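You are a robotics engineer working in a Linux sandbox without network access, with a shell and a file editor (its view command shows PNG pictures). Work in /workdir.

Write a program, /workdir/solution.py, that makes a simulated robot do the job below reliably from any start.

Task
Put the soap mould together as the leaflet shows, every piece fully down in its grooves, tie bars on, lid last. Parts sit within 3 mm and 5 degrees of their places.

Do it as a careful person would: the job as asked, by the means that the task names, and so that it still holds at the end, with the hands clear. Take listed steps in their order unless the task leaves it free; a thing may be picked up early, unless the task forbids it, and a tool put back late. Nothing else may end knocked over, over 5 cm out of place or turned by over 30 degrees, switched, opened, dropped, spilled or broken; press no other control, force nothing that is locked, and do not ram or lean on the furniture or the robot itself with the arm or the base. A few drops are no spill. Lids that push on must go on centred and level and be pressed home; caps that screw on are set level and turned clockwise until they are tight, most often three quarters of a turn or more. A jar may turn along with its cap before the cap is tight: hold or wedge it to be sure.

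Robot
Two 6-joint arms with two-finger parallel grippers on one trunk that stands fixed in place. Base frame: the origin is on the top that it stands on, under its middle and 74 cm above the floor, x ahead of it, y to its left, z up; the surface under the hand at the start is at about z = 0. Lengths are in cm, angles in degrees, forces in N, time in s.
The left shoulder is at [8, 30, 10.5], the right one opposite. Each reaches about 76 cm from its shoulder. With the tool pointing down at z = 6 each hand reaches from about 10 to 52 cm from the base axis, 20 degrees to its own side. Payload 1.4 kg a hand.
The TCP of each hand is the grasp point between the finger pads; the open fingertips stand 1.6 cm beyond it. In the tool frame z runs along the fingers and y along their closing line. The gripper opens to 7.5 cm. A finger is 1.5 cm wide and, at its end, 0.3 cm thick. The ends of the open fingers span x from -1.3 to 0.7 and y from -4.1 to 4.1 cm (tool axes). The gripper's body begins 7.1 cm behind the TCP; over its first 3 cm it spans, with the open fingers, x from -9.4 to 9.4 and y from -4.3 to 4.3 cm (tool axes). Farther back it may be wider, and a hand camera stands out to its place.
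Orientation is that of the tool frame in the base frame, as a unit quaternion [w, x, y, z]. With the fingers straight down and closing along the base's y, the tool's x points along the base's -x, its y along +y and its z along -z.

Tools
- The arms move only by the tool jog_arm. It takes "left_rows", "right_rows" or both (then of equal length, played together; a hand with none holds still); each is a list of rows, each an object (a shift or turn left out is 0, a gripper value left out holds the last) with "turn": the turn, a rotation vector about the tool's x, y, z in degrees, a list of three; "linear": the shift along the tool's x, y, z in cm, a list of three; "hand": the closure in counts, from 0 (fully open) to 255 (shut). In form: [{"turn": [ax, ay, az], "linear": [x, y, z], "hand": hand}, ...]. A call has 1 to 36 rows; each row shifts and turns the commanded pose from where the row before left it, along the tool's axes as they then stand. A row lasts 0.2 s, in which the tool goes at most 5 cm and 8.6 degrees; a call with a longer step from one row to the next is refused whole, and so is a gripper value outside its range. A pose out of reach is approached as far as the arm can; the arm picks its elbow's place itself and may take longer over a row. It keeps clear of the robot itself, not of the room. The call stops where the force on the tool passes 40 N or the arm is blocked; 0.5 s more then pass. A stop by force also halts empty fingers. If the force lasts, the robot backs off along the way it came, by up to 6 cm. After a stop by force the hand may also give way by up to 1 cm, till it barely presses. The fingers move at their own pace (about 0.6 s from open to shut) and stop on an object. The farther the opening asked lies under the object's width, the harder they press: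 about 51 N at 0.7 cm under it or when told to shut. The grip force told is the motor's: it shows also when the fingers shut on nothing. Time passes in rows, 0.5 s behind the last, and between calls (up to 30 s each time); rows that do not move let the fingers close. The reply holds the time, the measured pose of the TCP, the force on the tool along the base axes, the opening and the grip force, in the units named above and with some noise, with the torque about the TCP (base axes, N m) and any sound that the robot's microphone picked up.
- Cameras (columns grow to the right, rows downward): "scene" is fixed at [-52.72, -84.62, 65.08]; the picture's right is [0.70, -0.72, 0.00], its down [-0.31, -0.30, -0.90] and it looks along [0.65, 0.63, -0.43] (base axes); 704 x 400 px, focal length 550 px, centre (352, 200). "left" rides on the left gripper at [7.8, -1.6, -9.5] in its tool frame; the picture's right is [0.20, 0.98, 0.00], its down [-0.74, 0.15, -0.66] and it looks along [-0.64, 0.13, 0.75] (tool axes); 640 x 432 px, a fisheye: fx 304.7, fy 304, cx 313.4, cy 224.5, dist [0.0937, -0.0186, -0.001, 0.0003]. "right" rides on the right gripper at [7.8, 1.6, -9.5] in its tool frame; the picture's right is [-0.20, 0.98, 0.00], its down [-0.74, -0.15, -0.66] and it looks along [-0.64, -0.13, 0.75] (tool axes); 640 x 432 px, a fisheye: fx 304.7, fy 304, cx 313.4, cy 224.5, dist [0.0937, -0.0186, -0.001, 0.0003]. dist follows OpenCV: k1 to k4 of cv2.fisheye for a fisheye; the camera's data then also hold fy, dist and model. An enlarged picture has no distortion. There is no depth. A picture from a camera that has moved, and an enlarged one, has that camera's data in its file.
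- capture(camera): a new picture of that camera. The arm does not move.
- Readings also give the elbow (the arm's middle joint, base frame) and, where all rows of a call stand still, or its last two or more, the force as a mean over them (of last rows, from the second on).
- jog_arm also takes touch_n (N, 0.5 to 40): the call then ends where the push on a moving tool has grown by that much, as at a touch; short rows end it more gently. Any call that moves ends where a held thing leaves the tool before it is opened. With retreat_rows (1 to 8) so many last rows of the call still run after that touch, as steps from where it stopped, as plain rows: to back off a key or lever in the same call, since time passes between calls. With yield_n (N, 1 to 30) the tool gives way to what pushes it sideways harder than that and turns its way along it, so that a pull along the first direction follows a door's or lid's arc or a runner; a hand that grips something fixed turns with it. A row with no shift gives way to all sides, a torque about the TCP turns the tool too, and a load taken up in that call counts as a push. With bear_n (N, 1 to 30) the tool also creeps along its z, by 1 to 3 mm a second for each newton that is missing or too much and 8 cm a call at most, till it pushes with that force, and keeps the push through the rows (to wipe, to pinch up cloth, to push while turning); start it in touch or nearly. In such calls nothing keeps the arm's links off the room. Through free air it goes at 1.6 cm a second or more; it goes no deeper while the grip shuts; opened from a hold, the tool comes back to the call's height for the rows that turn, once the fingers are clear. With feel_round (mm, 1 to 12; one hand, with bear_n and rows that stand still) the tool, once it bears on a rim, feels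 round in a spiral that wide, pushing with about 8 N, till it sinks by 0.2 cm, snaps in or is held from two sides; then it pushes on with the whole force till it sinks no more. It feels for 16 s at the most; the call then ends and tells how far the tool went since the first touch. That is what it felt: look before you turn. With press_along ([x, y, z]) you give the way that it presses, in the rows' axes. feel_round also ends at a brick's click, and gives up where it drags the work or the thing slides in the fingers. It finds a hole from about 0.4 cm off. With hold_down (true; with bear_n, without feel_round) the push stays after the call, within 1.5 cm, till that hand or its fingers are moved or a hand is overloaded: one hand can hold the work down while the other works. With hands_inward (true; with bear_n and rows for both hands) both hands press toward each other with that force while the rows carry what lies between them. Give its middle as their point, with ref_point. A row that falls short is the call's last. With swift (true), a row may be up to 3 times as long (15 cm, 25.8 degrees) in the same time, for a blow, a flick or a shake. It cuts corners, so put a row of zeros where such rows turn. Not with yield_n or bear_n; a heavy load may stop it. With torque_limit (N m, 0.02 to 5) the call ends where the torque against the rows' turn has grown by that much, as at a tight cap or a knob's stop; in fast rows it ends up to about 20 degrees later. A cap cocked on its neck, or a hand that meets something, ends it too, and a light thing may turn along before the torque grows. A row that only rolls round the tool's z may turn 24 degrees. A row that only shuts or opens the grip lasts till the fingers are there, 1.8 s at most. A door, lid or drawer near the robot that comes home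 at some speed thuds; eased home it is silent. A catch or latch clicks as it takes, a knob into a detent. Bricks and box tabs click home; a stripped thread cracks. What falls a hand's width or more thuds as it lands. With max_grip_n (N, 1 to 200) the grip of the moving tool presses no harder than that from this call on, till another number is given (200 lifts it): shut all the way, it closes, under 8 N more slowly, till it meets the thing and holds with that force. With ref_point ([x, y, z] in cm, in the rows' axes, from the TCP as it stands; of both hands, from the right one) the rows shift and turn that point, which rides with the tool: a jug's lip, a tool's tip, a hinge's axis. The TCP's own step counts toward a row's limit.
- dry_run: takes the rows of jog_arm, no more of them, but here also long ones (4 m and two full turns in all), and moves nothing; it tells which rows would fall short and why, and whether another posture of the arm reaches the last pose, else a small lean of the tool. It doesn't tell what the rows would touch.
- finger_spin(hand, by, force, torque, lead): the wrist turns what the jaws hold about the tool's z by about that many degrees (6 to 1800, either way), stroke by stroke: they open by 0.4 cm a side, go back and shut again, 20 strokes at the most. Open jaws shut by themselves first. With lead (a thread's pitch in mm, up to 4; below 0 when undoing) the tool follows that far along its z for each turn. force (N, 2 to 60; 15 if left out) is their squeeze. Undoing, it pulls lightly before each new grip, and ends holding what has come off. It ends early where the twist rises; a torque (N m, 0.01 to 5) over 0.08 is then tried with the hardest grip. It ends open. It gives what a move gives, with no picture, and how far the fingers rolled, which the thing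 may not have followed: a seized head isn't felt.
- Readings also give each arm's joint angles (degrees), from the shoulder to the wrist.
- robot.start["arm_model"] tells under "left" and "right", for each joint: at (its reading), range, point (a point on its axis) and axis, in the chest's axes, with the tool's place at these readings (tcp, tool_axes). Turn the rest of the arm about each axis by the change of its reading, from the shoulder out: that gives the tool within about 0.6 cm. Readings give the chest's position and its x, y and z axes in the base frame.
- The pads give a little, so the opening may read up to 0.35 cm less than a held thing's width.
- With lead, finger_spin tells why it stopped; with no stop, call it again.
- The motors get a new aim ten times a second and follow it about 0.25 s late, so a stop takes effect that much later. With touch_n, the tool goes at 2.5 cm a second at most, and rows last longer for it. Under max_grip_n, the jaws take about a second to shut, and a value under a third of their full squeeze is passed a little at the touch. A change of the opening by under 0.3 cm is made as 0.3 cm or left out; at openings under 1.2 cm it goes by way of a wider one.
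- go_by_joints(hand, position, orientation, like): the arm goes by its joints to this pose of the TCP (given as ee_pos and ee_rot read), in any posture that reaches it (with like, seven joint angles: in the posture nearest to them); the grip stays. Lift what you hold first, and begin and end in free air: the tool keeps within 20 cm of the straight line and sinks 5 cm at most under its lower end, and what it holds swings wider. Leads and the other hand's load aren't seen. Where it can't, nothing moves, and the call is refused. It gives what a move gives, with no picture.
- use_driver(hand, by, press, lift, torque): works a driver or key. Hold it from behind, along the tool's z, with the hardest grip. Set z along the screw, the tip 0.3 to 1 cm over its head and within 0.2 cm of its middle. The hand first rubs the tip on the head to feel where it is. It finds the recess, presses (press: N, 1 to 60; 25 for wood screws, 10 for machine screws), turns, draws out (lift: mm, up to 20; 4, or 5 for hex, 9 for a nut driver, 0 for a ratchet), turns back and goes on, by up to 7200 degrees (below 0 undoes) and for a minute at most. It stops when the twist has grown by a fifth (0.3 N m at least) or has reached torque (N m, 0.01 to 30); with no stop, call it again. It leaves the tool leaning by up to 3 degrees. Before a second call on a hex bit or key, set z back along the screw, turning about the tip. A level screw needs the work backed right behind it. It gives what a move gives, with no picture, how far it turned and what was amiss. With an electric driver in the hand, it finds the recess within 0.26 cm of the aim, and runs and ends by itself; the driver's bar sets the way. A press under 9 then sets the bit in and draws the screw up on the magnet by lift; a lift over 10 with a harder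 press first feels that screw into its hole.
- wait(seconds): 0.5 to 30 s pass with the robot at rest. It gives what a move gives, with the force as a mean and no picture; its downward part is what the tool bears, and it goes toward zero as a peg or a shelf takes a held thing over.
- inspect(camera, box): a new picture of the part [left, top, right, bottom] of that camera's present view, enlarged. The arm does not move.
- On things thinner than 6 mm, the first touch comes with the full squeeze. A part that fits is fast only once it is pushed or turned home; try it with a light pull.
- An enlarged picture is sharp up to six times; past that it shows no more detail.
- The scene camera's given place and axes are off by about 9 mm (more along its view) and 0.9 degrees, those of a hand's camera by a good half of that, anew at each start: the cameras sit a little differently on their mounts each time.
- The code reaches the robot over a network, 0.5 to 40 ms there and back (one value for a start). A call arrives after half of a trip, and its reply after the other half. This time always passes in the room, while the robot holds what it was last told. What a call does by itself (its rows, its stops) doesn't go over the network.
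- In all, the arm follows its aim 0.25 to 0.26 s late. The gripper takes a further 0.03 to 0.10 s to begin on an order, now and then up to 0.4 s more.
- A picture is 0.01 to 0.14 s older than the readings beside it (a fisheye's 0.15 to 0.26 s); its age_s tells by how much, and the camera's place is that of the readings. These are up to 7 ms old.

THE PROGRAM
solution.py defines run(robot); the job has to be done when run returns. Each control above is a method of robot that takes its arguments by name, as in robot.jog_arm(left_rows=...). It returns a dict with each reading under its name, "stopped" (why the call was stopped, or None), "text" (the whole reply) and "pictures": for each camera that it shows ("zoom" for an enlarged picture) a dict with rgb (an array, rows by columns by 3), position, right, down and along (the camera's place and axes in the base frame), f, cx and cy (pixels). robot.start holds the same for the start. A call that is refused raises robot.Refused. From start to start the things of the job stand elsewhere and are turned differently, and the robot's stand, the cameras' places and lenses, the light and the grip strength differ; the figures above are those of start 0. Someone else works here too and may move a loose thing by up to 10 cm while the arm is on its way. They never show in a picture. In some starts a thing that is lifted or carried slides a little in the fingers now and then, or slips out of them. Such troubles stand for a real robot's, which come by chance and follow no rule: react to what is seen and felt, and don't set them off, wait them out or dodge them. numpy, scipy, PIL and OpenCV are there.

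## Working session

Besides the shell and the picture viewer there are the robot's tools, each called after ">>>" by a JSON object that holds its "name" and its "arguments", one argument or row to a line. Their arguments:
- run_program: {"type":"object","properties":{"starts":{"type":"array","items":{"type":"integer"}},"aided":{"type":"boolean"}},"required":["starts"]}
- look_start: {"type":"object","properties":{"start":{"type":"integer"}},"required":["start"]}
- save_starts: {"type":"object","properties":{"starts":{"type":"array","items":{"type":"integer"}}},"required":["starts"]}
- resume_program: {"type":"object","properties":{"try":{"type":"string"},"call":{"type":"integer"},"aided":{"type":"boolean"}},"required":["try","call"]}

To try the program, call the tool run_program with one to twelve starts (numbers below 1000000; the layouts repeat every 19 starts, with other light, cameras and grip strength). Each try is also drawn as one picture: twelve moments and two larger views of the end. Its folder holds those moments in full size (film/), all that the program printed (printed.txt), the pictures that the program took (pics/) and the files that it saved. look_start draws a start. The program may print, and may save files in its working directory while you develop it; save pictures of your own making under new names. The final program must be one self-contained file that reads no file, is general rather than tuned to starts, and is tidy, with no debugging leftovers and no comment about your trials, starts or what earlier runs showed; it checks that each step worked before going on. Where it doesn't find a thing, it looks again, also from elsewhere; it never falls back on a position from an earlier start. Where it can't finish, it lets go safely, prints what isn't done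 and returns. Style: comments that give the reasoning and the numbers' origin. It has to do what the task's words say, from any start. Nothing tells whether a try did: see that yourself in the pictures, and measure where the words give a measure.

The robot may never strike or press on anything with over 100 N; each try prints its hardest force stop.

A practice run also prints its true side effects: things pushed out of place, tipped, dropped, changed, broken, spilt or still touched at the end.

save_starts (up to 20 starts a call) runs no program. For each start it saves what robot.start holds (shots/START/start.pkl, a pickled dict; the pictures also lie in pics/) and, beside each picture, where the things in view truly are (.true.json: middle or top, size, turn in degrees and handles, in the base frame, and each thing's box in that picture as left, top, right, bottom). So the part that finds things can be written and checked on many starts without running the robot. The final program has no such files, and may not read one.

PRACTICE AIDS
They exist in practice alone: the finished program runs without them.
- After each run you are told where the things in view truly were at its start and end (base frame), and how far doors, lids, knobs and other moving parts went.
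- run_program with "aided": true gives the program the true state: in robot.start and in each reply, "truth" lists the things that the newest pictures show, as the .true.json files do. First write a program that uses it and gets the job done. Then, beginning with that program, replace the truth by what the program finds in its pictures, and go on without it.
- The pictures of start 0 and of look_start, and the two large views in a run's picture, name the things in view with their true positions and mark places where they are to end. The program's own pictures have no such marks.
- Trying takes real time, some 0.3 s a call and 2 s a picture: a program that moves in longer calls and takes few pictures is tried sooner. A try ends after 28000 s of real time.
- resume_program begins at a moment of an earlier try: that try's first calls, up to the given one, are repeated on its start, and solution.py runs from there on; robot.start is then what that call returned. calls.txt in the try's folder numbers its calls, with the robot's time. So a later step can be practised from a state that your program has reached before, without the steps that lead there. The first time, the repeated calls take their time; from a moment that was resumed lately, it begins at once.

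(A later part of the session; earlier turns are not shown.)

```bash
cd /workdir && ls && wc -l src/*.py && cat dev/mk.sh
```

```text
__pycache__
dev
mont.py
old
pics
runs
shots
solution.py
src
start0
  105 src/a_geom.py
  179 src/b_shapes.py
  164 src/c_vision.py
  187 src/d_world.py
  325 src/e_hand.py
  134 src/f_find.py
  164 src/g_seat.py
  201 src/h_scene.py
  230 src/i_take.py
  220 src/j_job.py
   17 src/z_run.py
 1926 total
#!/bin/bash
cd /workdir; cat src/[a-z]_*.py dev/tools.py dev/harness.py "$@" > solution.py; python3 -m py_compile solution.py && wc -l solution.py
```

```bash
cd /workdir && cat src/a_geom.py src/b_shapes.py
```

```text
import re
from functools import partial
from itertools import product

import cv2
import numpy as np
from scipy.linalg import block_diag


# ---------------------------------------------------------------- rigid motions
# A pose is a 4 x 4 matrix in cm. A twist is (shift in cm, rotation vector in radians).

DEG = np.pi / 180
UP = np.array([0.0, 0.0, 1.0])


def unit(v):
    v = np.asarray(v, float)
    return v / np.maximum(np.linalg.norm(v, axis=-1, keepdims=True), 1e-12)


def rot(vector):
    return cv2.Rodrigues(np.asarray(vector, float).reshape(3))[0]


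def rotvec(R):
    v = np.array([R[2, 1] - R[1, 2], R[0, 2] - R[2, 0], R[1, 0] - R[0, 1]]) / 2
    sine, cosine = np.linalg.norm(v), (np.trace(R) - 1) / 2
    if cosine < -0.99:
        return cv2.Rodrigues(np.ascontiguousarray(R))[0].ravel()
    return v * np.arctan2(sine, cosine) / max(sine, 1e-12)


def nearest_rotation(M):
    u, _, vt = np.linalg.svd(np.asarray(M, float))
    return u @ vt


def pose(R=np.eye(3), p=(0, 0, 0)):
    T = np.eye(4)
    T[:3, :3], T[:3, 3] = R, p
    return T


def shift(x=0.0, y=0.0, z=0.0):
    return pose(p=(x, y, z))


def turn(x=0.0, y=0.0, z=0.0):
    """A turn by a rotation vector in degrees."""
    return pose(rot(np.array([x, y, z]) * DEG))


def inv(T):
    return pose(T[:3, :3].T, -T[:3, :3].T @ T[:3, 3])


def apply(T, points):
    return np.asarray(points, float) @ T[:3, :3].T + T[:3, 3]


def from_twist(t):
    return pose(rot(t[3:]), t[:3])


def to_twist(T):
    return np.r_[T[:3, 3], rotvec(T[:3, :3])]


def carry(T):
    """Converts a twist in the axes of T into a twist in the axes that T is given in."""
    R = T[:3, :3]
    return np.block([[R, np.cross(T[:3, 3], R.T).T], [np.zeros((3, 3)), R]])


def blend(A, B, share):
    """The pose on the straight way from A to B."""
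    return pose(A[:3, :3] @ rot(share * rotvec(A[:3, :3].T @ B[:3, :3])),
                A[:3, 3] + share * (B[:3, 3] - A[:3, 3]))


def gap(A, B):
    """Distance (cm) and angle (degrees) between two poses."""
    t = to_twist(inv(A) @ B)
    return np.linalg.norm(t[:3]), np.linalg.norm(t[3:]) / DEG


def heading(T):
    return np.arctan2(T[1, 0], T[0, 0]) / DEG


def upright(T):
    """The level pose on the table below T, with its heading."""
    return shift(*T[:2, 3]) @ turn(z=heading(T))


def wrap(angle, period=360.0):
    return (angle + period / 2) % period - period / 2


def spread(x, y, z, about_x, about_y, about_z):
    """Standard deviations of a twist, given in cm and degrees."""
    return np.array([x, y, z, about_x * DEG, about_y * DEG, about_z * DEG])


# ---------------------------------------------------------------- the parts
# Sizes in cm, measured on enlarged pictures of the kit. Every part has its origin in the middle
# of its underside, x along its length, y through its thickness and z up.

BASE_SIZE = (37.0, 15.0, 2.6)
SIDE_SIZE = (33.0, 1.4, 7.3)
END_SIZE = (9.6, 0.975, 6.0)
DIVIDER_SIZE = (9.6, 0.35, 5.45)
TIE_SIZE = (12.8, 2.2, 1.5)
LID_SIZE, PLUG_SIZE = (27.8, 11.3, 1.0), (25.7, 8.1, 0.4)  # the plug under the lid goes into the mould
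PLAY = 0.1  # a groove is this much wider and longer than its side
GROOVE_Y, GROOVE_FLOOR = 4.95, 1.2
SLOT_DEPTH, SLOT_PITCH, END_X = 0.6, 4.414, 13.535
END_SLOT, DIVIDER_SLOT = 1.1, 0.5
PIN_X, PIN_WIDTH, PIN_TOP = 15.3, 0.8, 9.2
MOULD_TOP = BASE_SIZE[2] + END_SIZE[2]
KNOB_WIDTH, KNOB_TOP = 3.0, 4.0
BOARD_TOP, HOLDER_TOP = 1.4, 3.0  # the two blue boards, and the wooden holders on them
RACK_X, RACK_Y, STAND_Y = 4.6 * np.arange(7) - 13.6, 5.0, (4.5, 10.0)  # the holders' slots
HOLDER_PLAY = 0.15

# Colours of upward faces as the hand cameras show them; only their differences are used.
PAINT = dict(table=(128, 118, 103), beech=(142, 110, 76), pine=(170, 147, 105), white=(208, 210, 212),
             red=(165, 77, 76), blue=(73, 98, 117), walnut=(87, 65, 51), grip=(58, 58, 58))
WALL, NOOK = -0.35, -1.0  # log brightness of an upright face, and of a face inside a groove


def taper(low, high, z, paint, nooks=()):
    """A piece between two rectangles (x limits, y limits) at the heights z. nooks names its
    faces inside grooves: 0 to 5 for -x, +x, -y, +y, -z, +z."""
    corners = [[[(sorted(r[0])[i], sorted(r[1])[j], h) for r, h in zip((low, high), z)]
                for j in (0, 1)] for i in (0, 1)]
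    shade = np.array([WALL, WALL, WALL, WALL, NOOK, 0.0]) * (paint != 'grip')
    shade[list(nooks)] = NOOK
    return np.array(corners, float), np.log(PAINT[paint]) + shade[:, None]


def block(x, y, z, paint, nooks=()):
    return taper((x, y), (x, y), z, paint, nooks)


def around(middle, width):
    return middle - width / 2, middle + width / 2


class Shape:
    """A part as a union of six-faced pieces, with points along its outer edges. Round details
    are given as rough pieces (lumps), which hide things but have no edges to fit. glare is how much
    brighter or darker than expected the light may make a face."""

    def __init__(self, pieces, lumps=(), bevel=0.03, glare=0.25):
        corners = np.array([p[0] for p in [*pieces, *lumps]])
        self.tones = np.array([p[1] for p in [*pieces, *lumps]])
        self.solid, self.bevel, self.glare = len(pieces), bevel, glare
        self.bounds = np.array([corners.reshape(-1, 3).min(0), corners.reshape(-1, 3).max(0)])
        body = corners[:max(self.solid, 1)].reshape(-1, 3)  # the bounds without the lumps
        self.body = np.array([body.min(0), body.max(0)])
        self.corners = np.stack(np.meshgrid(*self.body.T), -1).reshape(-1, 3)
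        self.middle, self.size = self.body.mean(0), np.ptp(self.body, axis=0)
        faces = np.concatenate([np.moveaxis(corners, 1 + axis, 1) for axis in range(3)], 1)
        middles = faces.mean((2, 3))
        self.normals = unit(np.cross(faces[:, :, 1, 1] - faces[:, :, 0, 0], faces[:, :, 1, 0] - faces[:, :, 0, 1]))
        self.normals *= np.sign((self.normals * (middles - middles.mean(1, keepdims=True))).sum(2, keepdims=True))
        self.offsets = (self.normals * middles).sum(2)
        planes = np.rint(200 * np.dstack([self.normals, self.offsets])).astype(int).reshape(-1, 4)
        self.planes = np.unique(planes, axis=0, return_inverse=True)[1].reshape(-1, 6)

        rows = [np.zeros((0, 13))]
        for piece, normals in zip(corners[:self.solid], self.normals):
            for a, b, c in ((0, 1, 2), (1, 2, 0), (2, 0, 1)):
                for i, j in ((0, 0), (0, 1), (1, 0), (1, 1)):
                    start, end = piece.transpose(a, b, c, 3)[:, i, j]
                    along, n1, n2 = unit(end - start), normals[2 * b + i], normals[2 * c + j]
                    p = start + np.arange(0.08, np.linalg.norm(end - start) - 0.079, 0.08)[:, None] * along
                    # A piece's edge is an edge of the part where its three other quadrants are empty.
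                    p = p[np.all([self.distance(p + 0.01 * d, self.solid) > 0 for d in (n1 + n2, n1 - n2, n2 - n1)], 0)]
                    rows.append(np.c_[p, np.tile(np.r_[along, n1, n2, len(rows)], (len(p), 1))])
        rows = np.vstack(rows)
        self.points, self.along, self.face1, self.face2 = (rows[:, k:k + 3] for k in (0, 3, 6, 9))
        self.edge = rows[:, 12].astype(int)
        self.short = np.bincount(self.edge)[self.edge] < 16

    def distance(self, points, pieces=None):
        """How far points lie outside the part at least; below 0 inside."""
        return (np.tensordot(points, self.normals[:pieces], (1, 2)) - self.offsets[:pieces]).max(2).min(1)

    def cast(self, origin, rays):
        """For rays from one point: the distance to the part, the piece and the face that they meet."""
        reach = np.full(len(rays), np.inf)
        piece, face = np.zeros(len(rays), int), np.zeros(len(rays), int)
        t = (self.bounds - origin)[:, None] / np.where(rays == 0, 1e-12, rays)
        near = np.flatnonzero(np.maximum(t.min(0).max(1), 0) <= t.max(0).min(1))
        if len(near):
            rate = np.tensordot(self.normals.swapaxes(0, 1), rays[near], (2, 1))
            t = (self.offsets - self.normals @ origin).T[:, :, None] / np.where(rate == 0, 1e-12, rate)
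            enter, leave = np.where(rate < 0, t, -np.inf), np.where(rate < 0, np.inf, t).min(0)
            first = enter.max(0)
            first[(first > leave) | (first < 0)] = np.inf
            k, n = first.argmin(0), np.arange(len(near))
            reach[near], piece[near], face[near] = first[k, n], k, enter[:, k, n].argmax(0)
        return reach, piece, face


def plain(size, paint, **details):
    return Shape([block(around(0, size[0]), around(0, size[1]), (0, size[2]), paint)], **details)


def base_shape():
    length, width, height = BASE_SIZE
    rise, half = (GROOVE_FLOOR, height), (SIDE_SIZE[0] + PLAY) / 2
    inner, outer = around(GROOVE_Y, SIDE_SIZE[1] + PLAY)
    return Shape([block(around(0, length), around(0, width), (0, GROOVE_FLOOR), 'beech', [5]),
                  block((-half, half), (-inner, inner), rise, 'beech', [2, 3]),
                  block((-half, half), (outer, width / 2), rise, 'beech', [2]),
                  block((-half, half), (-outer, -width / 2), rise, 'beech', [3]),
                  block((half, length / 2), around(0, width), rise, 'beech', [0]),
                  block((-half, -length / 2), around(0, width), rise, 'beech', [1])])


def side_shape():
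    """Its slots face -y."""
    length, thick, height = SIDE_SIZE
    slots = [around(-END_X, END_SLOT),
             *[around(k * SLOT_PITCH, DIVIDER_SLOT) for k in range(-2, 3)],
             around(END_X, END_SLOT)]
    teeth = between_slots(-length / 2, length / 2, slots)
    back = SLOT_DEPTH - thick / 2
    pieces = [block(around(0, length), (back, thick / 2), (0, height), 'pine', [2])]
    pieces += [block(x, (-thick / 2, back), (0, height), 'pine', [f for f in (0, 1) if abs(x[f]) < length / 2])
               for x in teeth]
    pins = [block(around(x, PIN_WIDTH), around(0, PIN_WIDTH), (height, PIN_TOP), 'beech') for x in (-PIN_X, PIN_X)]
    return Shape(pieces, pins)


def lid_shape():
    plate = PLUG_SIZE[2], PLUG_SIZE[2] + LID_SIZE[2]
    return Shape([block(around(0, PLUG_SIZE[0]), around(0, PLUG_SIZE[1]), (0, plate[0]), 'pine', [0, 1, 2, 3]),
                  block(around(0, LID_SIZE[0]), around(0, LID_SIZE[1]), plate, 'pine')],
                 [block(around(0, KNOB_WIDTH), around(0, KNOB_WIDTH), (plate[1], KNOB_TOP), 'walnut')], 0.1)


def between_slots(low, high, slots):
    """The stretches from low to high that these slots leave."""
    return np.r_[low, np.ravel(slots), high].reshape(-1, 2)


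def rack_shape():
    """The board with the slotted block that the dividers and end boards stand in."""
    length, rise, row = around(0.1, 31.0), (BOARD_TOP, HOLDER_TOP), around(RACK_Y, END_SIZE[0] + HOLDER_PLAY)
    slots = [around(x, size[1] + HOLDER_PLAY) for x, size in zip(RACK_X, 5 * [DIVIDER_SIZE] + 2 * [END_SIZE])]
    return Shape([block(around(0, 35), around(0, 23), (0, BOARD_TOP), 'blue'),
                  block(length, (RACK_Y - 5.8, row[0]), rise, 'beech', [3]),
                  block(length, (row[1], RACK_Y + 5.8), rise, 'beech', [2]),
                  *[block(x, row, rise, 'beech', [f for f in (0, 1) if x[f] not in length])
                    for x in between_slots(*length, slots)]], bevel=0.1)


def stand_shape():
    """The board with the two holders that the sides stand in."""
    length, slots = (2.45, 11.9), [around(y, SIDE_SIZE[1] + HOLDER_PLAY) for y in STAND_Y]
    holders = [block(around(x, 3), y, (BOARD_TOP, HOLDER_TOP), 'beech') for x in (-11.1, 11.1) for y in between_slots(*length, slots)]
    return Shape([block(around(0, 35), around(0, 25), (0, BOARD_TOP), 'blue'), *holders], bevel=0.1)


# Sections through a finger in the tool's axes: z, the limits in x, and the thickness.
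FINGER = [(-5.0, (-5.2, 0.75), 2.34), (-1.0, (-2.5, 0.72), 0.72), (0.9, (-1.12, 0.73), 0.39), (1.6, (-0.38, 0.7), 0.28)]


def finger_shape(sign):
    """The finger on this side of y, with its pad at y = 0; the lump is its carriage."""
    pieces = [taper((a[1], (0, sign * a[2])), (b[1], (0, sign * b[2])), (a[0], b[0]), 'grip')
              for a, b in zip(FINGER, FINGER[1:])]
    return Shape(pieces, [block((-5.5, 1.0), (0, sign * 2.6), (-7.1, FINGER[0][0]), 'grip')], 0.05)


def palm_shape():
    return Shape([], [block((-9.4, 2.5), (-6.5, 6.5), (-9.0, -6.5), 'grip')])
```

```bash
cd /workdir && cat src/c_vision.py src/d_world.py
```

```text
# ---------------------------------------------------------------- pictures and their edges

class Picture:
    """One picture with its lens."""

    def __init__(self, data):
        self.f = np.array([data['f'], data.get('fy', data['f'])])
        self.centre = np.array([data['cx'], data['cy']]) - (0.5 if 'dist' in data else 0.1)
        self.bend = np.r_[np.asarray(data['dist'])[::-1], 1.0] if data.get('model') == 'fisheye' else None
        self.rgb = np.ascontiguousarray(data['rgb'])
        self.size = np.array(self.rgb.shape[1::-1])
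        self.smooth = cv2.GaussianBlur(self.rgb.astype(np.float32), (0, 0), 0.7)

    def project(self, p):
        """Pixels of points in the camera's frame."""
        if self.bend is None:
            return p[..., :2] / np.maximum(p[..., 2:], 1e-3) * self.f + self.centre
        radius = np.hypot(p[..., 0], p[..., 1]) + 1e-12
        angle = np.arctan2(radius, p[..., 2])
        angle = angle * np.polyval(self.bend, np.minimum(angle, 1.4) ** 2)
        return p[..., :2] * (angle / radius)[..., None] * self.f + self.centre

    def rays(self, pixels):
        flat = (pixels - self.centre) / self.f
        if self.bend is None:
            return unit(np.concatenate([flat, np.ones_like(flat[..., :1])], -1))
        radius = angle = np.linalg.norm(flat, axis=-1, keepdims=True) + 1e-12
        for _ in range(6):
            angle = radius / np.polyval(self.bend, angle ** 2)
        return np.concatenate([flat / radius * np.sin(angle), np.cos(angle)], -1)

    def shows(self, pixels, border=4):
        inside = ((pixels > border) & (pixels < self.size - 1 - border)).all(-1)
        if self.bend is not None:  # the fisheye's corners are black beyond this radius
            inside &= np.linalg.norm(pixels - self.centre, axis=-1) < 345 - border
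        return inside

    def colours(self, pixels):
        return cv2.remap(self.smooth, pixels.astype(np.float32), None, cv2.INTER_LINEAR,
                         borderMode=cv2.BORDER_REPLICATE)


# Brightness, and two hues that count more: shadows change the first and hardly the others.
CONTRAST = np.array([[1 / 3, 1 / 3, 1 / 3], [1.5, -1.5, 0], [0, 1.5, -1.5]])
PLANES = 1000  # more than any shape has; a surface's label is its thing's number times this, plus its plane


def trace(things, poses, eye, rays):
    """What rays from the eye meet first: distance, the surface's label (0: table, -1: lump) and colour."""
    reach = np.where(rays[:, 2] < -1e-6, -eye[2] / np.minimum(rays[:, 2], -1e-6), 1e4)
    label, tone = np.zeros(len(rays), int), np.tile(np.log(PAINT['table']), (len(rays), 1))
    for k, (thing, where) in enumerate(zip(things, poses)):
        shape, R = thing.shape, where[:3, :3]
        t, piece, face = shape.cast((eye - where[:3, 3]) @ R, rays @ R)
        hit = t < reach
        piece, face = piece[hit], face[hit]
        reach[hit], tone[hit] = t[hit], shape.tones[piece, face]
        label[hit] = np.where(piece < shape.solid, (k + 1) * PLANES + shape.planes[piece, face], -1)
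    return reach, label, tone


class Edges:
    """Points on the edges that a picture should show, with the evidence for an edge at each pixel
    along their normals. Things that are not traced only hide others."""

    def __init__(self, picture, camera, things, poses, traced, reach, spacing):
        self.picture, self.reach = picture, reach
        rows = np.vstack([np.zeros((0, 8))] + [self.outline(thing.shape, k, inv(camera) @ poses[k], spacing)
                                               for k, thing in enumerate(things) if thing in traced])
        self.owner, self.edge, self.local = rows[:, 0].astype(int), rows[:, 1].astype(int), rows[:, 2:5]
        self.lengthwise = np.abs(rows[:, 5]) > 0.7
        seen, turned = self.in_camera(camera, poses)
        self.pixel = picture.project(seen)
        tangent = unit(picture.project(seen + 0.01 * np.einsum('nij,nj->ni', turned, rows[:, 5:])) - self.pixel)
        self.normal = tangent[:, ::-1] * [1, -1]

        # Keep edges that nothing hides and that have a plain surface on either hand:
        # a neighbour within 2.5 pixels would pull the measurement aside.
        probes = self.pixel + np.array([-2.5, -0.4, 0.4, 2.5])[:, None, None] * self.normal
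        rays = np.vstack([picture.rays(probes).reshape(-1, 3), unit(seen)]) @ camera[:3, :3].T
        far, label, tone = (a.reshape(5, len(seen), *a.shape[1:]) for a in trace(things, poses, camera[:3, 3], rays))
        rounding = 2 * np.array([t.shape.bevel for t in things])[self.owner] + 0.12
        self.glare = np.array([t.shape.glare for t in things])[self.owner]
        self.step = (tone[3] - tone[0]) @ CONTRAST.T
        keep = far[4] > np.linalg.norm(seen, axis=1) - rounding
        keep &= (label[:4] >= 0).all(0) & (label[0] != label[3]) & (np.linalg.norm(self.step, axis=1) > 0.15)
        keep &= ((label[1:3] == label[0]) | (label[1:3] == label[3])).all(0)
        for name in ('owner', 'edge', 'local', 'lengthwise', 'pixel', 'normal', 'glare', 'step'):
            setattr(self, name, getattr(self, name)[keep])
        self.measure()

    def outline(self, shape, index, in_camera, spacing):
        """Edge points of one thing, evenly spaced in the picture."""
        sight = inv(in_camera)[:3, 3] - shape.points
        front1, front2 = (sight * shape.face1).sum(1) > 0, (sight * shape.face2).sum(1) > 0
        k = np.flatnonzero(front1 | front2)
        seen = apply(in_camera, shape.points[k])
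        pixel = self.picture.project(seen)
        inside = self.picture.shows(pixel) & (seen[:, 2] > 1)
        k, pixel = k[inside], pixel[inside]
        # Short edges get their points closer together, as they alone tell where a thin part ends.
        steps = np.linalg.norm(np.diff(pixel, axis=0, prepend=pixel[:1]), axis=1)
        steps = np.minimum(steps * np.where(shape.short[k], 3, 1), spacing)
        k = k[np.diff(np.cumsum(steps) // spacing, prepend=0) > 0]
        # Edges are rounded: an outline lies where the line of sight grazes the rounding.
        corner = shape.face1[k] + shape.face2[k]
        graze = unit(np.cross(sight[k], shape.along[k]))
        graze *= np.sign((graze * corner).sum(1, keepdims=True))
        out = np.where((front1 & front2)[k, None], unit(corner), graze)
        return np.c_[np.full(len(k), index), shape.edge[k], shape.points[k] + shape.bevel * (out - corner), shape.along[k]]

    def measure(self):
        """Scores each place along the normals by how well the colours change the expected way."""
        count, reach = len(self.pixel), self.reach
        self.score, self.peaks = np.zeros((count, 2 * reach + 1)), np.full((count, 2 * reach + 1), np.inf)
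        if not count:
            return
        across = np.arange(-reach - 2, reach + 3)[:, None] * self.normal[:, None]
        tangent = (self.normal[:, ::-1] * [1, -1])[:, None]
        strip = np.mean([self.picture.colours(self.pixel[:, None] + across + s * tangent) for s in (-1.5, 0, 1.5)], 0)
        level = cv2.blur(strip, (5, 1)) + 8.0
        slope = strip[:, 2:] - strip[:, :-2]
        change = (slope / level[:, 1:-1]) @ CONTRAST.T
        size = np.linalg.norm(change, axis=2) + 1e-9
        expected = unit(self.step + np.array([-1, 1])[:, None, None] * self.glare[:, None] * (1, 0, 0))
        agreement = (change * expected[:, :, None]).sum(3).max(0) / size
        strength = size * np.clip(agreement + 0.3, 0, 1)
        self.score = (strength ** 2 / (strength ** 2 + 0.12 ** 2))[:, 1:-1]
        # The edge's place is where the plain (not the relative) change peaks: that has no bias to the dark.
        plain_size = np.linalg.norm((slope / level.mean(1, keepdims=True)) @ CONTRAST.T, axis=2)
        before, here, after = plain_size[:, :-2], plain_size[:, 1:-1], plain_size[:, 2:]
        peak = (here > before) & (here >= after) & (self.score > 0.15)
        fraction = 0.5 * (after - before) / np.maximum(2 * here - before - after, 1e-9)
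        # Blur spreads light into the dark: an edge shows 0.22 pixels aside for each factor e of contrast.
        light = np.log(strip.mean(2) + 5.0)
        bleed = 0.22 * (light[:, :-4] - light[:, 4:])
        self.peaks = np.where(peak, np.arange(-reach, reach + 1) + fraction - bleed, np.inf)

    def in_camera(self, camera, poses):
        """The points in the camera's frame, and the rotations of their things into it."""
        T = (inv(camera) @ np.array(poses))[self.owner]
        return np.einsum('nij,nj->ni', T[:, :3, :3], self.local) + T[:, :3, 3], T[:, :3, :3]

    def offsets(self, camera, poses):
        """How far the points have moved along their normals, and the slope of that by the twists
        of the camera and of each thing."""
        seen, turned = self.in_camera(camera, poses)
        pixel = self.picture.project(seen)
        slope = np.stack([((self.picture.project(seen + 1e-4 * e) - pixel) * self.normal).sum(1)
                          for e in np.eye(3)], 1) / 1e-4
        by_twist = np.zeros((len(seen), len(poses) + 1, 6))
        by_twist[:, 0] = -np.c_[slope, np.cross(seen, slope)]
        own = np.einsum('ni,nij->nj', slope, turned)
        by_twist[np.arange(len(seen)), self.owner + 1] = np.c_[own, np.cross(self.local, own)]
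        return ((pixel - self.pixel) * self.normal).sum(1), by_twist.reshape(len(seen), 6 * len(poses) + 6)

    def match(self, moved, width):
        """Distance to the likeliest edge near each point, and that match's weight."""
        miss = self.peaks - moved[:, None]
        weight = self.score * np.maximum(0, 1 - (miss / width) ** 2) ** 2
        best, n = weight.argmax(1), np.arange(len(moved))
        return np.where(weight[n, best] > 0, miss[n, best], 0), weight[n, best]


# ---------------------------------------------------------------- what is known of the scene
# The arms truly lie degrees away from their readings, while the grooves leave half a millimetre.
# So one Kalman filter holds the errors of the arms and cameras together with the poses of all
# things, and every picture improves all of them.

class World:
    def __init__(self):
        self.state, self.cover, self.things = np.zeros(0), np.zeros((0, 0)), []

    def reserve(self, doubt):
        """Adds unknown numbers with these standard deviations, and tells where they stand."""
        self.state = np.r_[self.state, np.zeros(len(doubt))]
        self.cover = block_diag(self.cover, np.diag(np.square(doubt)))
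        return slice(len(self.state) - len(doubt), len(self.state))

    def loosen(self, at, doubt, keep=1.0):
        """Keeps this share of what is known of some numbers, and adds new doubt."""
        self.state[at] *= keep
        self.cover[at] *= keep
        self.cover[:, at] *= keep
        self.cover[at, at] += np.diag(np.square(doubt))

    def known(self):
        return [thing for thing in self.things if thing.known]

    def distances(self, points, apart=()):
        """How far each of these points is from the things, but for the hands and those named."""
        return np.min([np.full(len(points), np.inf)] + [
            thing.shape.distance(apply(inv(thing.pose), points)) for thing in self.known()
            if thing.paint != 'grip' and thing not in apart], axis=0)

    def room(self, points, apart=()):
        return self.distances(points, apart).min()


class Thing:
    """A shape that lies on the table (parent None) or rides on a hand or on another thing."""

    def __init__(self, world, name, shape=None, paint=None):
        self.world, self.name, self.shape, self.paint = world, name, shape, paint
        self.at, self.parent, self.rest = world.reserve(np.zeros(6)), None, None
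        if shape is not None:
            world.things.append(self)

    def put(self, parent, local, doubt):
        """Starts afresh from this pose on the parent; doubt is in the thing's own axes."""
        self.parent, self.rest = parent, local
        self.world.loosen(self.at, doubt, keep=0)

    def loosen(self, doubt):
        self.world.loosen(self.at, doubt)

    def forget(self):
        self.put(None, None, np.zeros(6))

    @property
    def known(self):
        return self.rest is not None and (not isinstance(self.parent, Thing) or self.parent.known)

    def family(self):
        """This thing and those that ride on it."""
        return [thing for thing in self.world.things if thing is self or thing.parent is self]

    @property
    def local(self):
        return self.rest @ from_twist(self.world.state[self.at])

    @property
    def pose(self):
        return self.local if self.parent is None else self.parent.pose @ self.local

    def slope(self):
        """How the pose's twist depends on the filter's numbers."""
        slope = np.zeros((6, len(self.world.state)))
        if self.parent is not None:
            slope = carry(inv(self.local)) @ self.parent.slope()
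        slope[:, self.at] += np.eye(6)
        return slope


class Fit:
    """Changes the world's numbers till the edges of the traced things lie on those in the pictures,
    all of which one camera took from one place. It has to end with accept or with undo."""

    def __init__(self, world, camera, pictures, traced):
        self.world, self.camera, self.pictures, self.traced = world, camera, pictures, traced
        self.things, self.before = world.known(), world.state.copy()
        # The free directions, scaled so that each has a doubt of one.
        slope = np.vstack([camera.slope()] + [t.slope() * (t in traced) for t in self.things])
        sizes, axes = np.linalg.eigh(slope @ world.cover @ slope.T)
        sizes, axes = np.sqrt(sizes[sizes > 1e-10]), axes[:, sizes > 1e-10]
        self.to_twists, self.to_state = axes * sizes, world.cover @ slope.T @ axes / sizes
        self.step = np.zeros(len(sizes))

    def move(self, step):
        self.step = self.step + step
        self.world.state = self.before + self.to_state @ self.step

    def poses(self):
        return self.camera.pose, [thing.pose for thing in self.things]

    def search(self, scale=1.0, pixels=40.0, tries=1500):
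        """A wide search in the first picture: poses are drawn from the doubts (scaled, and limited
        to so many pixels each), and again round the best, while the evidence is blurred less and less."""
        camera, poses = self.poses()
        reach = 60
        edges = Edges(self.pictures[0], camera, self.things, poses, self.traced, reach, 12.0)
        if len(edges.pixel) < 10:
            return self
        slope = edges.offsets(camera, poses)[1] @ self.to_twists
        _, sizes, axes = np.linalg.svd(slope / np.sqrt(len(slope)), full_matrices=False)
        scale = np.minimum(scale, pixels / np.maximum(sizes[:9], 1e-9))
        widest = np.linalg.norm(scale * sizes[:9])
        if widest < 1.5:  # the refining reaches that far by itself
            return self
        axes = axes[:9]
        slope, start = slope @ axes.T, axes @ self.step
        random, rows = np.random.default_rng(0), np.arange(len(slope))[:, None]
        mean, cover = np.zeros(len(axes)), np.diag(scale ** 2)
        for blur in np.geomspace(np.clip(widest / 2.5, 1.5, 10), 1.0, 8):
            offsets = np.arange(-int(2.5 * blur), int(2.5 * blur) + 1)
            padded = np.pad(edges.score, ((0, 0), (len(offsets) // 2 + 1,) * 2))
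            score = np.max([padded[:, i:i + 2 * reach + 3] * np.exp(-0.5 * (o / blur) ** 2)
                            for i, o in enumerate(offsets)], 0)
            steps = mean + random.standard_normal((tries, len(mean))) @ np.linalg.cholesky(cover).T
            at = np.clip(np.rint(slope @ steps.T) + reach + 1, 0, 2 * reach + 2).astype(int)
            total = 60 * score[rows, at].mean(0) - 0.1 * np.square((steps + start) / scale).sum(1)
            best = steps[np.argsort(-total)[:tries // 20]]
            mean, cover = best.mean(0), 0.8 * np.cov(best.T) + 0.2 * cover
        self.move(mean @ axes)
        return self

    def refine(self, widths=(6.0, 3.0, 1.8)):
        """Gauss-Newton steps towards the nearest edges; far ones lose their say as the width shrinks."""
        zooms = [np.sqrt(p.f[0] / self.pictures[0].f[0]) for p in self.pictures]
        for width in widths:
            camera, poses = self.poses()
            self.edges = [Edges(p, camera, self.things, poses, self.traced, int(width * z + 3), 6.0 * z)
                          for p, z in zip(self.pictures, zooms)]
            for _ in range(4):
                camera, poses = self.poses()
                self.information, pull, self.found = np.eye(len(self.step)), -self.step, []
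                for edges, zoom in zip(self.edges, zooms):
                    moved, slope = edges.offsets(camera, poses)
                    slope = slope @ self.to_twists
                    miss, weight = edges.match(moved, width * zoom)
                    self.found.append((miss, weight))
                    # Points on one edge share its error, so a long edge counts less than its length.
                    _, group, sizes = np.unique(edges.owner * PLANES + edges.edge, return_inverse=True,
                                                return_counts=True)
                    weight = weight / (1 + sizes[group] / 8) / (0.2 * width * zoom) ** 2
                    self.information += slope.T @ (weight[:, None] * slope)
                    pull = pull + slope.T @ (weight * miss)
                self.move(np.linalg.solve(self.information, pull))
        return self

    def hits(self, things):
        """For these things' expected edge points: whether each was found, and whether its edge runs lengthwise."""
        wanted = [k for k, thing in enumerate(self.things) if not things or thing in things]
        return np.hstack([np.array([weight > 0.12, edges.lengthwise])[:, np.isin(edges.owner, wanted)]
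                          for edges, (_, weight) in zip(self.edges, self.found)])

    def support(self, *things):
        """The share of these things' expected edge points that was found, and how many were expected."""
        found = self.hits(things)[0]
        return found.sum() / max(len(found), 1), len(found)

    def belief(self, thing):
        """A thing's support, of which chance gives about 0.1; with few points it tends to 0.5. A loose
        thing that was moved along itself keeps its lengthwise edges, so its others are judged apart."""
        found, lengthwise = self.hits([thing])
        groups = (lengthwise, ~lengthwise) if thing.parent is None else (lengthwise | True,)
        return min((found[group].sum() + 2) / (group.sum() + 4) for group in groups)

    def confirms(self, thing):
        """Whether the pictures show enough of a thing where it is thought to be."""
        return self.support(thing)[1] >= 15 and self.belief(thing) >= 0.38

    def accept(self):
        gain = np.eye(len(self.step)) - np.linalg.inv(self.information)
        cover = self.world.cover - self.to_state @ gain @ self.to_state.T
        self.world.cover = (cover + cover.T) / 2

    def undo(self):
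        self.world.state = self.before.copy()
```

```bash
cd /workdir && cat src/e_hand.py
```

```text
# ---------------------------------------------------------------- the arms

JOINTS = [0, 1, 3, 4, 5, 6]  # of the seven readings the third never moves
BACKLASH = np.array([0.11, 0.035, 0.01, 0.01, 0.04, 0.035]) * DEG  # how far a moving link trails its reading
DEAD_BAND = 0.2 * DEG  # how far the first joint's link trails its command, at least
FIRST_JOINT, LAST_JOINT = np.eye(6)[[0, 5]]
# The first joint follows small steps; the others stick and then jump by half a degree. So a
# correction uses the first of these sets of joints that will do.
JOINT_SETS = np.array([[1, 0, 0, 0, 0, 0], [1, 0, 0, 0, 0, 1], [1, 1, 1, 1, 0, 0], [1, 1, 1, 1, 0, 1], [1, 1, 1, 1, 1, 1]])
FULL_OPENING = 7.5
# Sizes of the arm's errors: the joints' zeros, their sag for each N m, the seat of the whole arm,
# and a slack of the tool that changes from move to move.
SLACK = spread(0.07, 0.07, 0.07, 0.17, 0.17, 0.17)
ARM_DOUBT = np.r_[np.full(6, 1.8 * DEG), np.array([0.1, 0.15, 0.15, 0.7, 0.7, 0.5]) * DEG,
                  spread(0.7, 0.4, 0.4, 0.5, 0.9, 0.5), SLACK]
FINGERS, PALM = (finger_shape(-1), finger_shape(1)), palm_shape()
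BODY = np.array([(x, y, -7.1) for x in np.linspace(-9.4, 9.4, 11) for y in np.linspace(-4.3, 4.3, 5)])


class Trouble(Exception):
    """A step did not come out as it should."""


class Slip(Trouble):
    """The held part has left the fingers."""


def aimed(lean):
    """A tool that points down and leans ahead along x, with its camera behind it."""
    return turn(y=180 - lean)


def read_pose(position, quaternion):
    w, vector = quaternion[0], np.array(quaternion[1:], float)
    return pose(rot(2 * np.arctan2(np.linalg.norm(vector), w) * unit(vector)), position)


def row(start, end):
    step = to_twist(inv(start) @ end)
    return {'linear': step[:3].tolist(), 'turn': (step[3:] / DEG).tolist()}


def camera_pose(data):
    return pose(nearest_rotation(np.array([data['right'], data['down'], data['along']]).T), data['position'])


class Hand:
    """One arm. Its poses are true ones: the readings with the learned errors added."""

    def __init__(self, world, robot, side):
        self.world, self.robot, self.side = world, robot, side
        model, chest = robot.start['arm_model'][side], np.array(robot.start['chest position'])
        self.home, self.points = np.array(model['at'])[JOINTS] * DEG, np.array(model['point'])[JOINTS] + chest
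        self.axes, self.limits = unit(np.array(model['axis'])[JOINTS]), np.array(model['range'])[JOINTS].T * DEG
        self.home_tool = pose(nearest_rotation(np.array(model['tool_axes']).T), model['tcp'] + chest)
        self.foot = shift(*self.points[0])
        self.at = world.reserve(ARM_DOUBT)
        self.slack = slice(self.at.stop - 6, self.at.stop)

        self.reading = read_pose(robot.start[side + '_ee_pos'], robot.start[side + '_ee_rot'])
        self.command, self.joints = self.reading, self.home
        self.lead, self.trail = 0.0, np.eye(4)  # what the command has beyond the tool: in the first joint, and else
        self.held, self.width, self.gripped = None, 0.0, None  # a part, and its width and pose when it was taken
        self.camera = Thing(world, side + ' camera')
        self.camera.put(self, inv(self.reading) @ camera_pose(robot.start['pictures'][side]),
                        spread(0.35, 0.35, 0.8, 0.5, 0.5, 0.5))
        self.fingers = [Thing(world, side + ' finger', shape, 'grip') for shape in FINGERS]
        self.palm = Thing(world, side + ' palm', PALM, 'grip')
        self.palm.put(self, np.eye(4), np.zeros(6))
        self.read(robot.start)

    # ---- geometry

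    def chain(self, joints):
        """The tool's pose at these joint angles, and the joints' axes and points."""
        R, p, axes, points = np.eye(3), np.zeros(3), [], []
        for axis, point, angle in zip(self.axes, self.points, joints - self.home):
            axes.append(R @ axis)
            points.append(R @ point + p)
            R = R @ rot(axis * angle)
            p = points[-1] - R @ point
        return pose(R, p) @ self.home_tool, np.array(axes), np.array(points)

    def loads(self, joints):
        """The torques of the arm's weight (N m), from rough masses of its links."""
        tool, axes, points = self.chain(joints)
        middles = np.array([points[0], points[1:3].mean(0), points[2:4].mean(0), points[3], points[4],
                            apply(tool, (-3.5, 0, -9))])
        weights = np.array([0, 13, 10, 4.5, 4, 7])[:, None] * -UP / 100
        return np.array([np.cross(middles[j:] - points[j], weights[j:]).sum(0) @ axes[j] for j in range(6)])

    def inverse(self, goal, joints, limits):
        """Joint angles for a pose of the bare model, and by how much they miss it (cm; 3 degrees count as one)."""
        scale = np.array([1, 1, 1, 20, 20, 20])
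        for _ in range(40):
            tool, axes, points = self.chain(joints)
            miss = scale * np.r_[goal[:3, 3] - tool[:3, 3], rotvec(goal[:3, :3] @ tool[:3, :3].T)]
            slope = scale[:, None] * np.c_[np.cross(axes, tool[:3, 3] - points), axes].T
            pinned = np.where(joints <= limits[0], miss @ slope < 0, (joints >= limits[1]) & (miss @ slope > 0))
            slope[:, pinned] = 0
            step = np.linalg.solve(slope.T @ slope + 0.1 * np.eye(6), miss @ slope)
            joints = np.clip(joints + step / max(1, np.abs(step).max() / 0.4), *limits)
            if np.abs(step).max() < 1e-4:
                break
        return joints, np.linalg.norm(miss)

    def errors(self):
        zeros, sag, seat, slack = self.world.state[self.at].reshape(4, 6)
        return zeros, sag, self.foot @ from_twist(seat) @ inv(self.foot), from_twist(slack)

    def true_pose(self, joints):
        zeros, sag, seat, slack = self.errors()
        return seat @ self.chain(joints + zeros + sag * self.load)[0] @ slack

    @property
    def pose(self):
        return self.true_pose(self.joints)

    def slope(self):
        zeros, sag = self.errors()[:2]
        tool, axes, points = self.chain(self.joints + zeros + sag * self.load)
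        by_joint = np.c_[np.cross(axes, tool[:3, 3] - points) @ tool[:3, :3], axes @ tool[:3, :3]].T
        slope = np.zeros((6, len(self.world.state)))
        slope[:, self.at] = np.c_[by_joint, by_joint * self.load, carry(inv(tool) @ self.foot), np.eye(6)]
        return slope

    def solve(self, goal, near=None, margin=0.7):
        """The joint readings that bring the tool to a true pose, and by how much they miss it."""
        zeros, sag, seat, slack = self.errors()
        if near is None:
            out = goal[:3, 3] - self.points[0]
            bearing = np.arctan2(out[1], out[0])
            near = np.r_[bearing, self.home[1:5], np.clip(wrap(bearing / DEG - heading(goal) + 180), -110, 110) * DEG]
        limits = self.limits + np.array([[margin], [-margin]]) * DEG
        for _ in range(2):
            error = zeros + sag * self.loads(near)
            joints, miss = self.inverse(inv(seat) @ goal @ inv(slack), near + error, limits + error)
            near = joints - error
        return near, miss

    def reaches(self, *poses, margin=3.0):
        return all(self.solve(goal, margin=margin)[1] < 0.05 for goal in poses)

    def strain(self, goal):
        """How near the joints' limits a pose takes the arm: 0 in the middle of their ranges, over 1 at a limit."""
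        joints, miss = self.solve(goal)
        return 100 * miss + np.power(2 * (joints - self.limits.mean(0)) / np.ptp(self.limits, axis=0), 4).sum()

    def clear(self, tool):
        """Whether the arm can come down into this pose without meeting itself. That is in question
        only near its own foot, and there the robot's dry run tells, for a pose 5 mm nearer still."""
        out = (tool[:3, 3] - self.points[0]) * (1, 1, 0)
        if np.linalg.norm(out) > 26:
            return True
        above, down = (self.solve(pose(p=z * UP - 0.5 * unit(out)) @ tool)[0] for z in (10, 0))
        path = [*np.linspace(self.joints, above, 5)[1:], down]
        poses = [self.command, *[self.chain(joints)[0] for joints in path]]
        text = self.robot.dry_run(**{self.side + '_rows': list(map(row, poses, poses[1:]))})['text']
        return not re.search(rf'fall short: row [\d, ]*{len(path)} ', text)

    def room(self, tool, opening, apart=()):
        """The least distance of the hand in this pose from the table and from things."""
        fingers = [shape.points[::6] + (0, sign * opening / 2, 0) for sign, shape in zip((-1, 1), FINGERS)]
        points = apply(tool, np.vstack([BODY, *fingers]))
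        return min(points[:, 2].min(), self.world.room(points, apart))

    # ---- readings

    def place(self, reading):
        """Takes in a new reading of the tool. The farther it has moved, the less of its slack is known."""
        distance, angle = gap(self.reading, reading)
        keep = np.exp(-0.005 - distance / 20 - angle / 40)
        self.world.loosen(self.slack, SLACK * np.sqrt(1 - keep ** 2), keep)
        self.reading, self.motors = reading, self.inverse(reading, self.motors, self.limits + [[-1], [1]])[0]
        self.joints = np.clip(self.joints, self.motors - BACKLASH, self.motors + BACKLASH)
        self.load = self.loads(self.joints)

    def read(self, reply):
        self.motors = np.array(reply[self.side + '_joint angles'])[JOINTS] * DEG
        self.place(read_pose(reply[self.side + '_ee_pos'], reply[self.side + '_ee_rot']))
        self.opening, self.squeeze = reply[self.side + '_width'], reply[self.side + '_finger_force']
        self.force = np.array(reply[self.side + '_wrist_force'])
        for sign, finger in zip((-1, 1), self.fingers):
            finger.put(self, shift(y=sign * self.opening / 2), spread(0.02, 0.02, 0.02, 0, 0, 0))

    def capture(self):
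        data = self.robot.capture(camera=self.side)['pictures'][self.side]
        self.place(camera_pose(data) @ inv(self.camera.rest))
        return Picture(data)

    def enlarge(self, picture, spot, size):
        """An enlarged picture of size cm round a point, or None if the camera doesn't show that."""
        seen = apply(inv(self.camera.pose), spot)
        pixel = picture.project(seen)
        if seen[2] < 1 or not picture.shows(pixel, 15):
            return None
        half = np.clip(picture.f[0] * size / 2 / np.linalg.norm(seen), 50, 110)
        middle = np.clip(pixel, half, picture.size - half)
        box = [int(v) for v in np.r_[middle - half, middle + half]]
        return Picture(self.robot.inspect(camera=self.side, box=box)['pictures']['zoom'])

    def look(self, *spots, size=8.0, picture=None):
        """Improves the world from a new picture, and from enlarged ones round spots (thing, point).
        Returns the fit; things that are not where they were thought to be have no say in it."""
        pictures = [picture or self.capture()]
        traced = [thing for thing in self.world.known() if thing.paint != 'grip']
        fit = self.agree(pictures, traced)
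        closer = [p for p in (self.enlarge(pictures[0], apply(spot[0].pose, spot[1]), size) for spot in spots) if p]
        if closer and fit.traced:
            fit.pictures = pictures + closer
            fit.refine((3.0, 1.8))
        fit.accept()
        return fit

    def agree(self, pictures, traced):
        """The fit of as many of these things as agree with the pictures."""
        while True:
            fit = Fit(self.world, self.camera, pictures, traced).search().refine()
            if fit.support()[0] < 0.6 and traced:
                first = fit.support()[0], fit.step
                fit.move(-fit.step)
                if fit.search(2.5).refine().support()[0] < first[0]:
                    fit.move(first[1] - fit.step)
                    fit.refine((3.0, 1.8))
            wrong = [thing for thing in traced if fit.belief(thing) < 0.3]
            if not wrong:
                return fit
            fit.undo()
            traced = [thing for thing in traced if thing not in wrong]

    # ---- motion

    def trim(self):
        """Learns what friction and sag now keep the tool from its command. This is for free air only."""
        here = self.chain(self.joints + self.lead * FIRST_JOINT)[0]
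        if gap(here, self.command)[0] > 2.5:  # too much for friction: the robot has cut the command short
            self.command = here
        self.trail = inv(here) @ self.command

    def play(self, path, opening=None, **options):
        """Moves through joint readings, a row each."""
        rows = []
        for last, joints in zip([self.joints, *path], path):
            self.lead = np.clip(self.lead + 10 * (joints[0] - last[0]), -DEAD_BAND, DEAD_BAND)
            rows.append(self.chain(joints + self.lead * FIRST_JOINT)[0] @ self.trail)
        return self.send(rows, opening, **options)

    def send(self, commands, opening=None, rest=1, **options):
        """Sends commanded poses as rows. Returns why the arm stopped early, or None."""
        rows = []
        for command in commands:
            distance, angle = gap(self.command, command)
            count = int(max(distance / 4.8, angle / 8.3)) + 1  # a row's limits are 5 cm and 8.6 degrees
            for between in [blend(self.command, command, (k + 1) / count) for k in range(count)]:
                rows.append(row(self.command, between))
                self.command = between
        rows += [{} for _ in range(rest)]
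        if opening is not None:
            rows[0]['hand'] = int(round(255 * (1 - opening / FULL_OPENING)))
        for first in range(0, len(rows), 36):
            reply = self.robot.jog_arm(**{self.side + '_rows': rows[first:first + 36]}, **options)
            self.read(reply)
            if reply['stopped']:
                self.command = self.reading
                return reply['stopped']

    def course(self, poses, pace, start=None):
        """Joint readings along straight lines through true poses, at pace cm a row."""
        path, last = [self.joints], self.pose if start is None else start
        for goal in poses:
            distance, angle = gap(last, goal)
            count = int(max(distance / pace, angle / (2 * pace))) + 1
            for k in range(count):
                path.append(self.solve(blend(last, goal, (k + 1) / count), path[-1])[0])
            last = goal
        return path[1:]

    def line(self, *poses, pace=2.0, **options):
        return self.play(self.course(poses, pace), **options)

    def swing(self, goal, pace=3.0, **options):
        """Goes a long way: evenly in the joints, which keeps within their ranges, and between
        poses that point down with an even change of height and lean."""
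        start, end = self.pose, self.solve(goal)[0]
        distance, angle = gap(start, goal)
        count = int(max(distance / pace, angle / (2 * pace), np.abs(end - self.joints).max() / DEG / 8)) + 1
        path = []
        for share in np.arange(1, count + 1) / count:
            joints = self.joints + share * (end - self.joints)
            if max(start[2, 2], goal[2, 2]) < -0.6:
                over = blend(inv(upright(start)) @ start, inv(upright(goal)) @ goal, share)
                joints = self.solve(upright(self.true_pose(joints)) @ over, joints)[0]
            path.append(joints)
        return self.play(path, **options)

    def hop(self, joints, moved=JOINT_SETS[-1]):
        """Goes to these readings from 1 cm above, and with the last joint from one side. Friction
        then holds the joints back alike each time, and as it will when the tool is lowered."""
        above = self.solve(shift(z=1) @ self.true_pose(joints), joints)[0]
        detour = moved * ((above - joints) * [0, 1, 1, 1, 0, 0] - 1.2 * DEG * LAST_JOINT)
        return self.play([joints + share * detour for share in (1, 1, 0.5, 0)] if detour.any() else [joints])

    def steer(self, errors, tries=5):
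        """Corrects the pose in free air till all of errors(pose of the tool) are under 1."""
        for _ in range(tries):
            now = errors(self.pose)
            if np.abs(now).max() < 1:
                break
            slope = np.array([errors(self.true_pose(self.joints + 1e-3 * e)) - now for e in np.eye(6)]).T / 1e-3
            for moved in JOINT_SETS:
                step = np.linalg.solve((slope * moved).T @ (slope * moved) + 100 * np.eye(6), -now @ slope * moved)
                if np.abs(now + slope @ step).max() < 0.95:
                    break
            self.trim()
            self.hop(np.clip(self.joints + step, *self.limits), moved)
        self.trim()

    def relax(self):
        """Stops pushing against whatever the hand has met."""
        self.play([self.joints])

    def grip(self, opening, **options):
        self.send([], opening, rest=6, **options)
```

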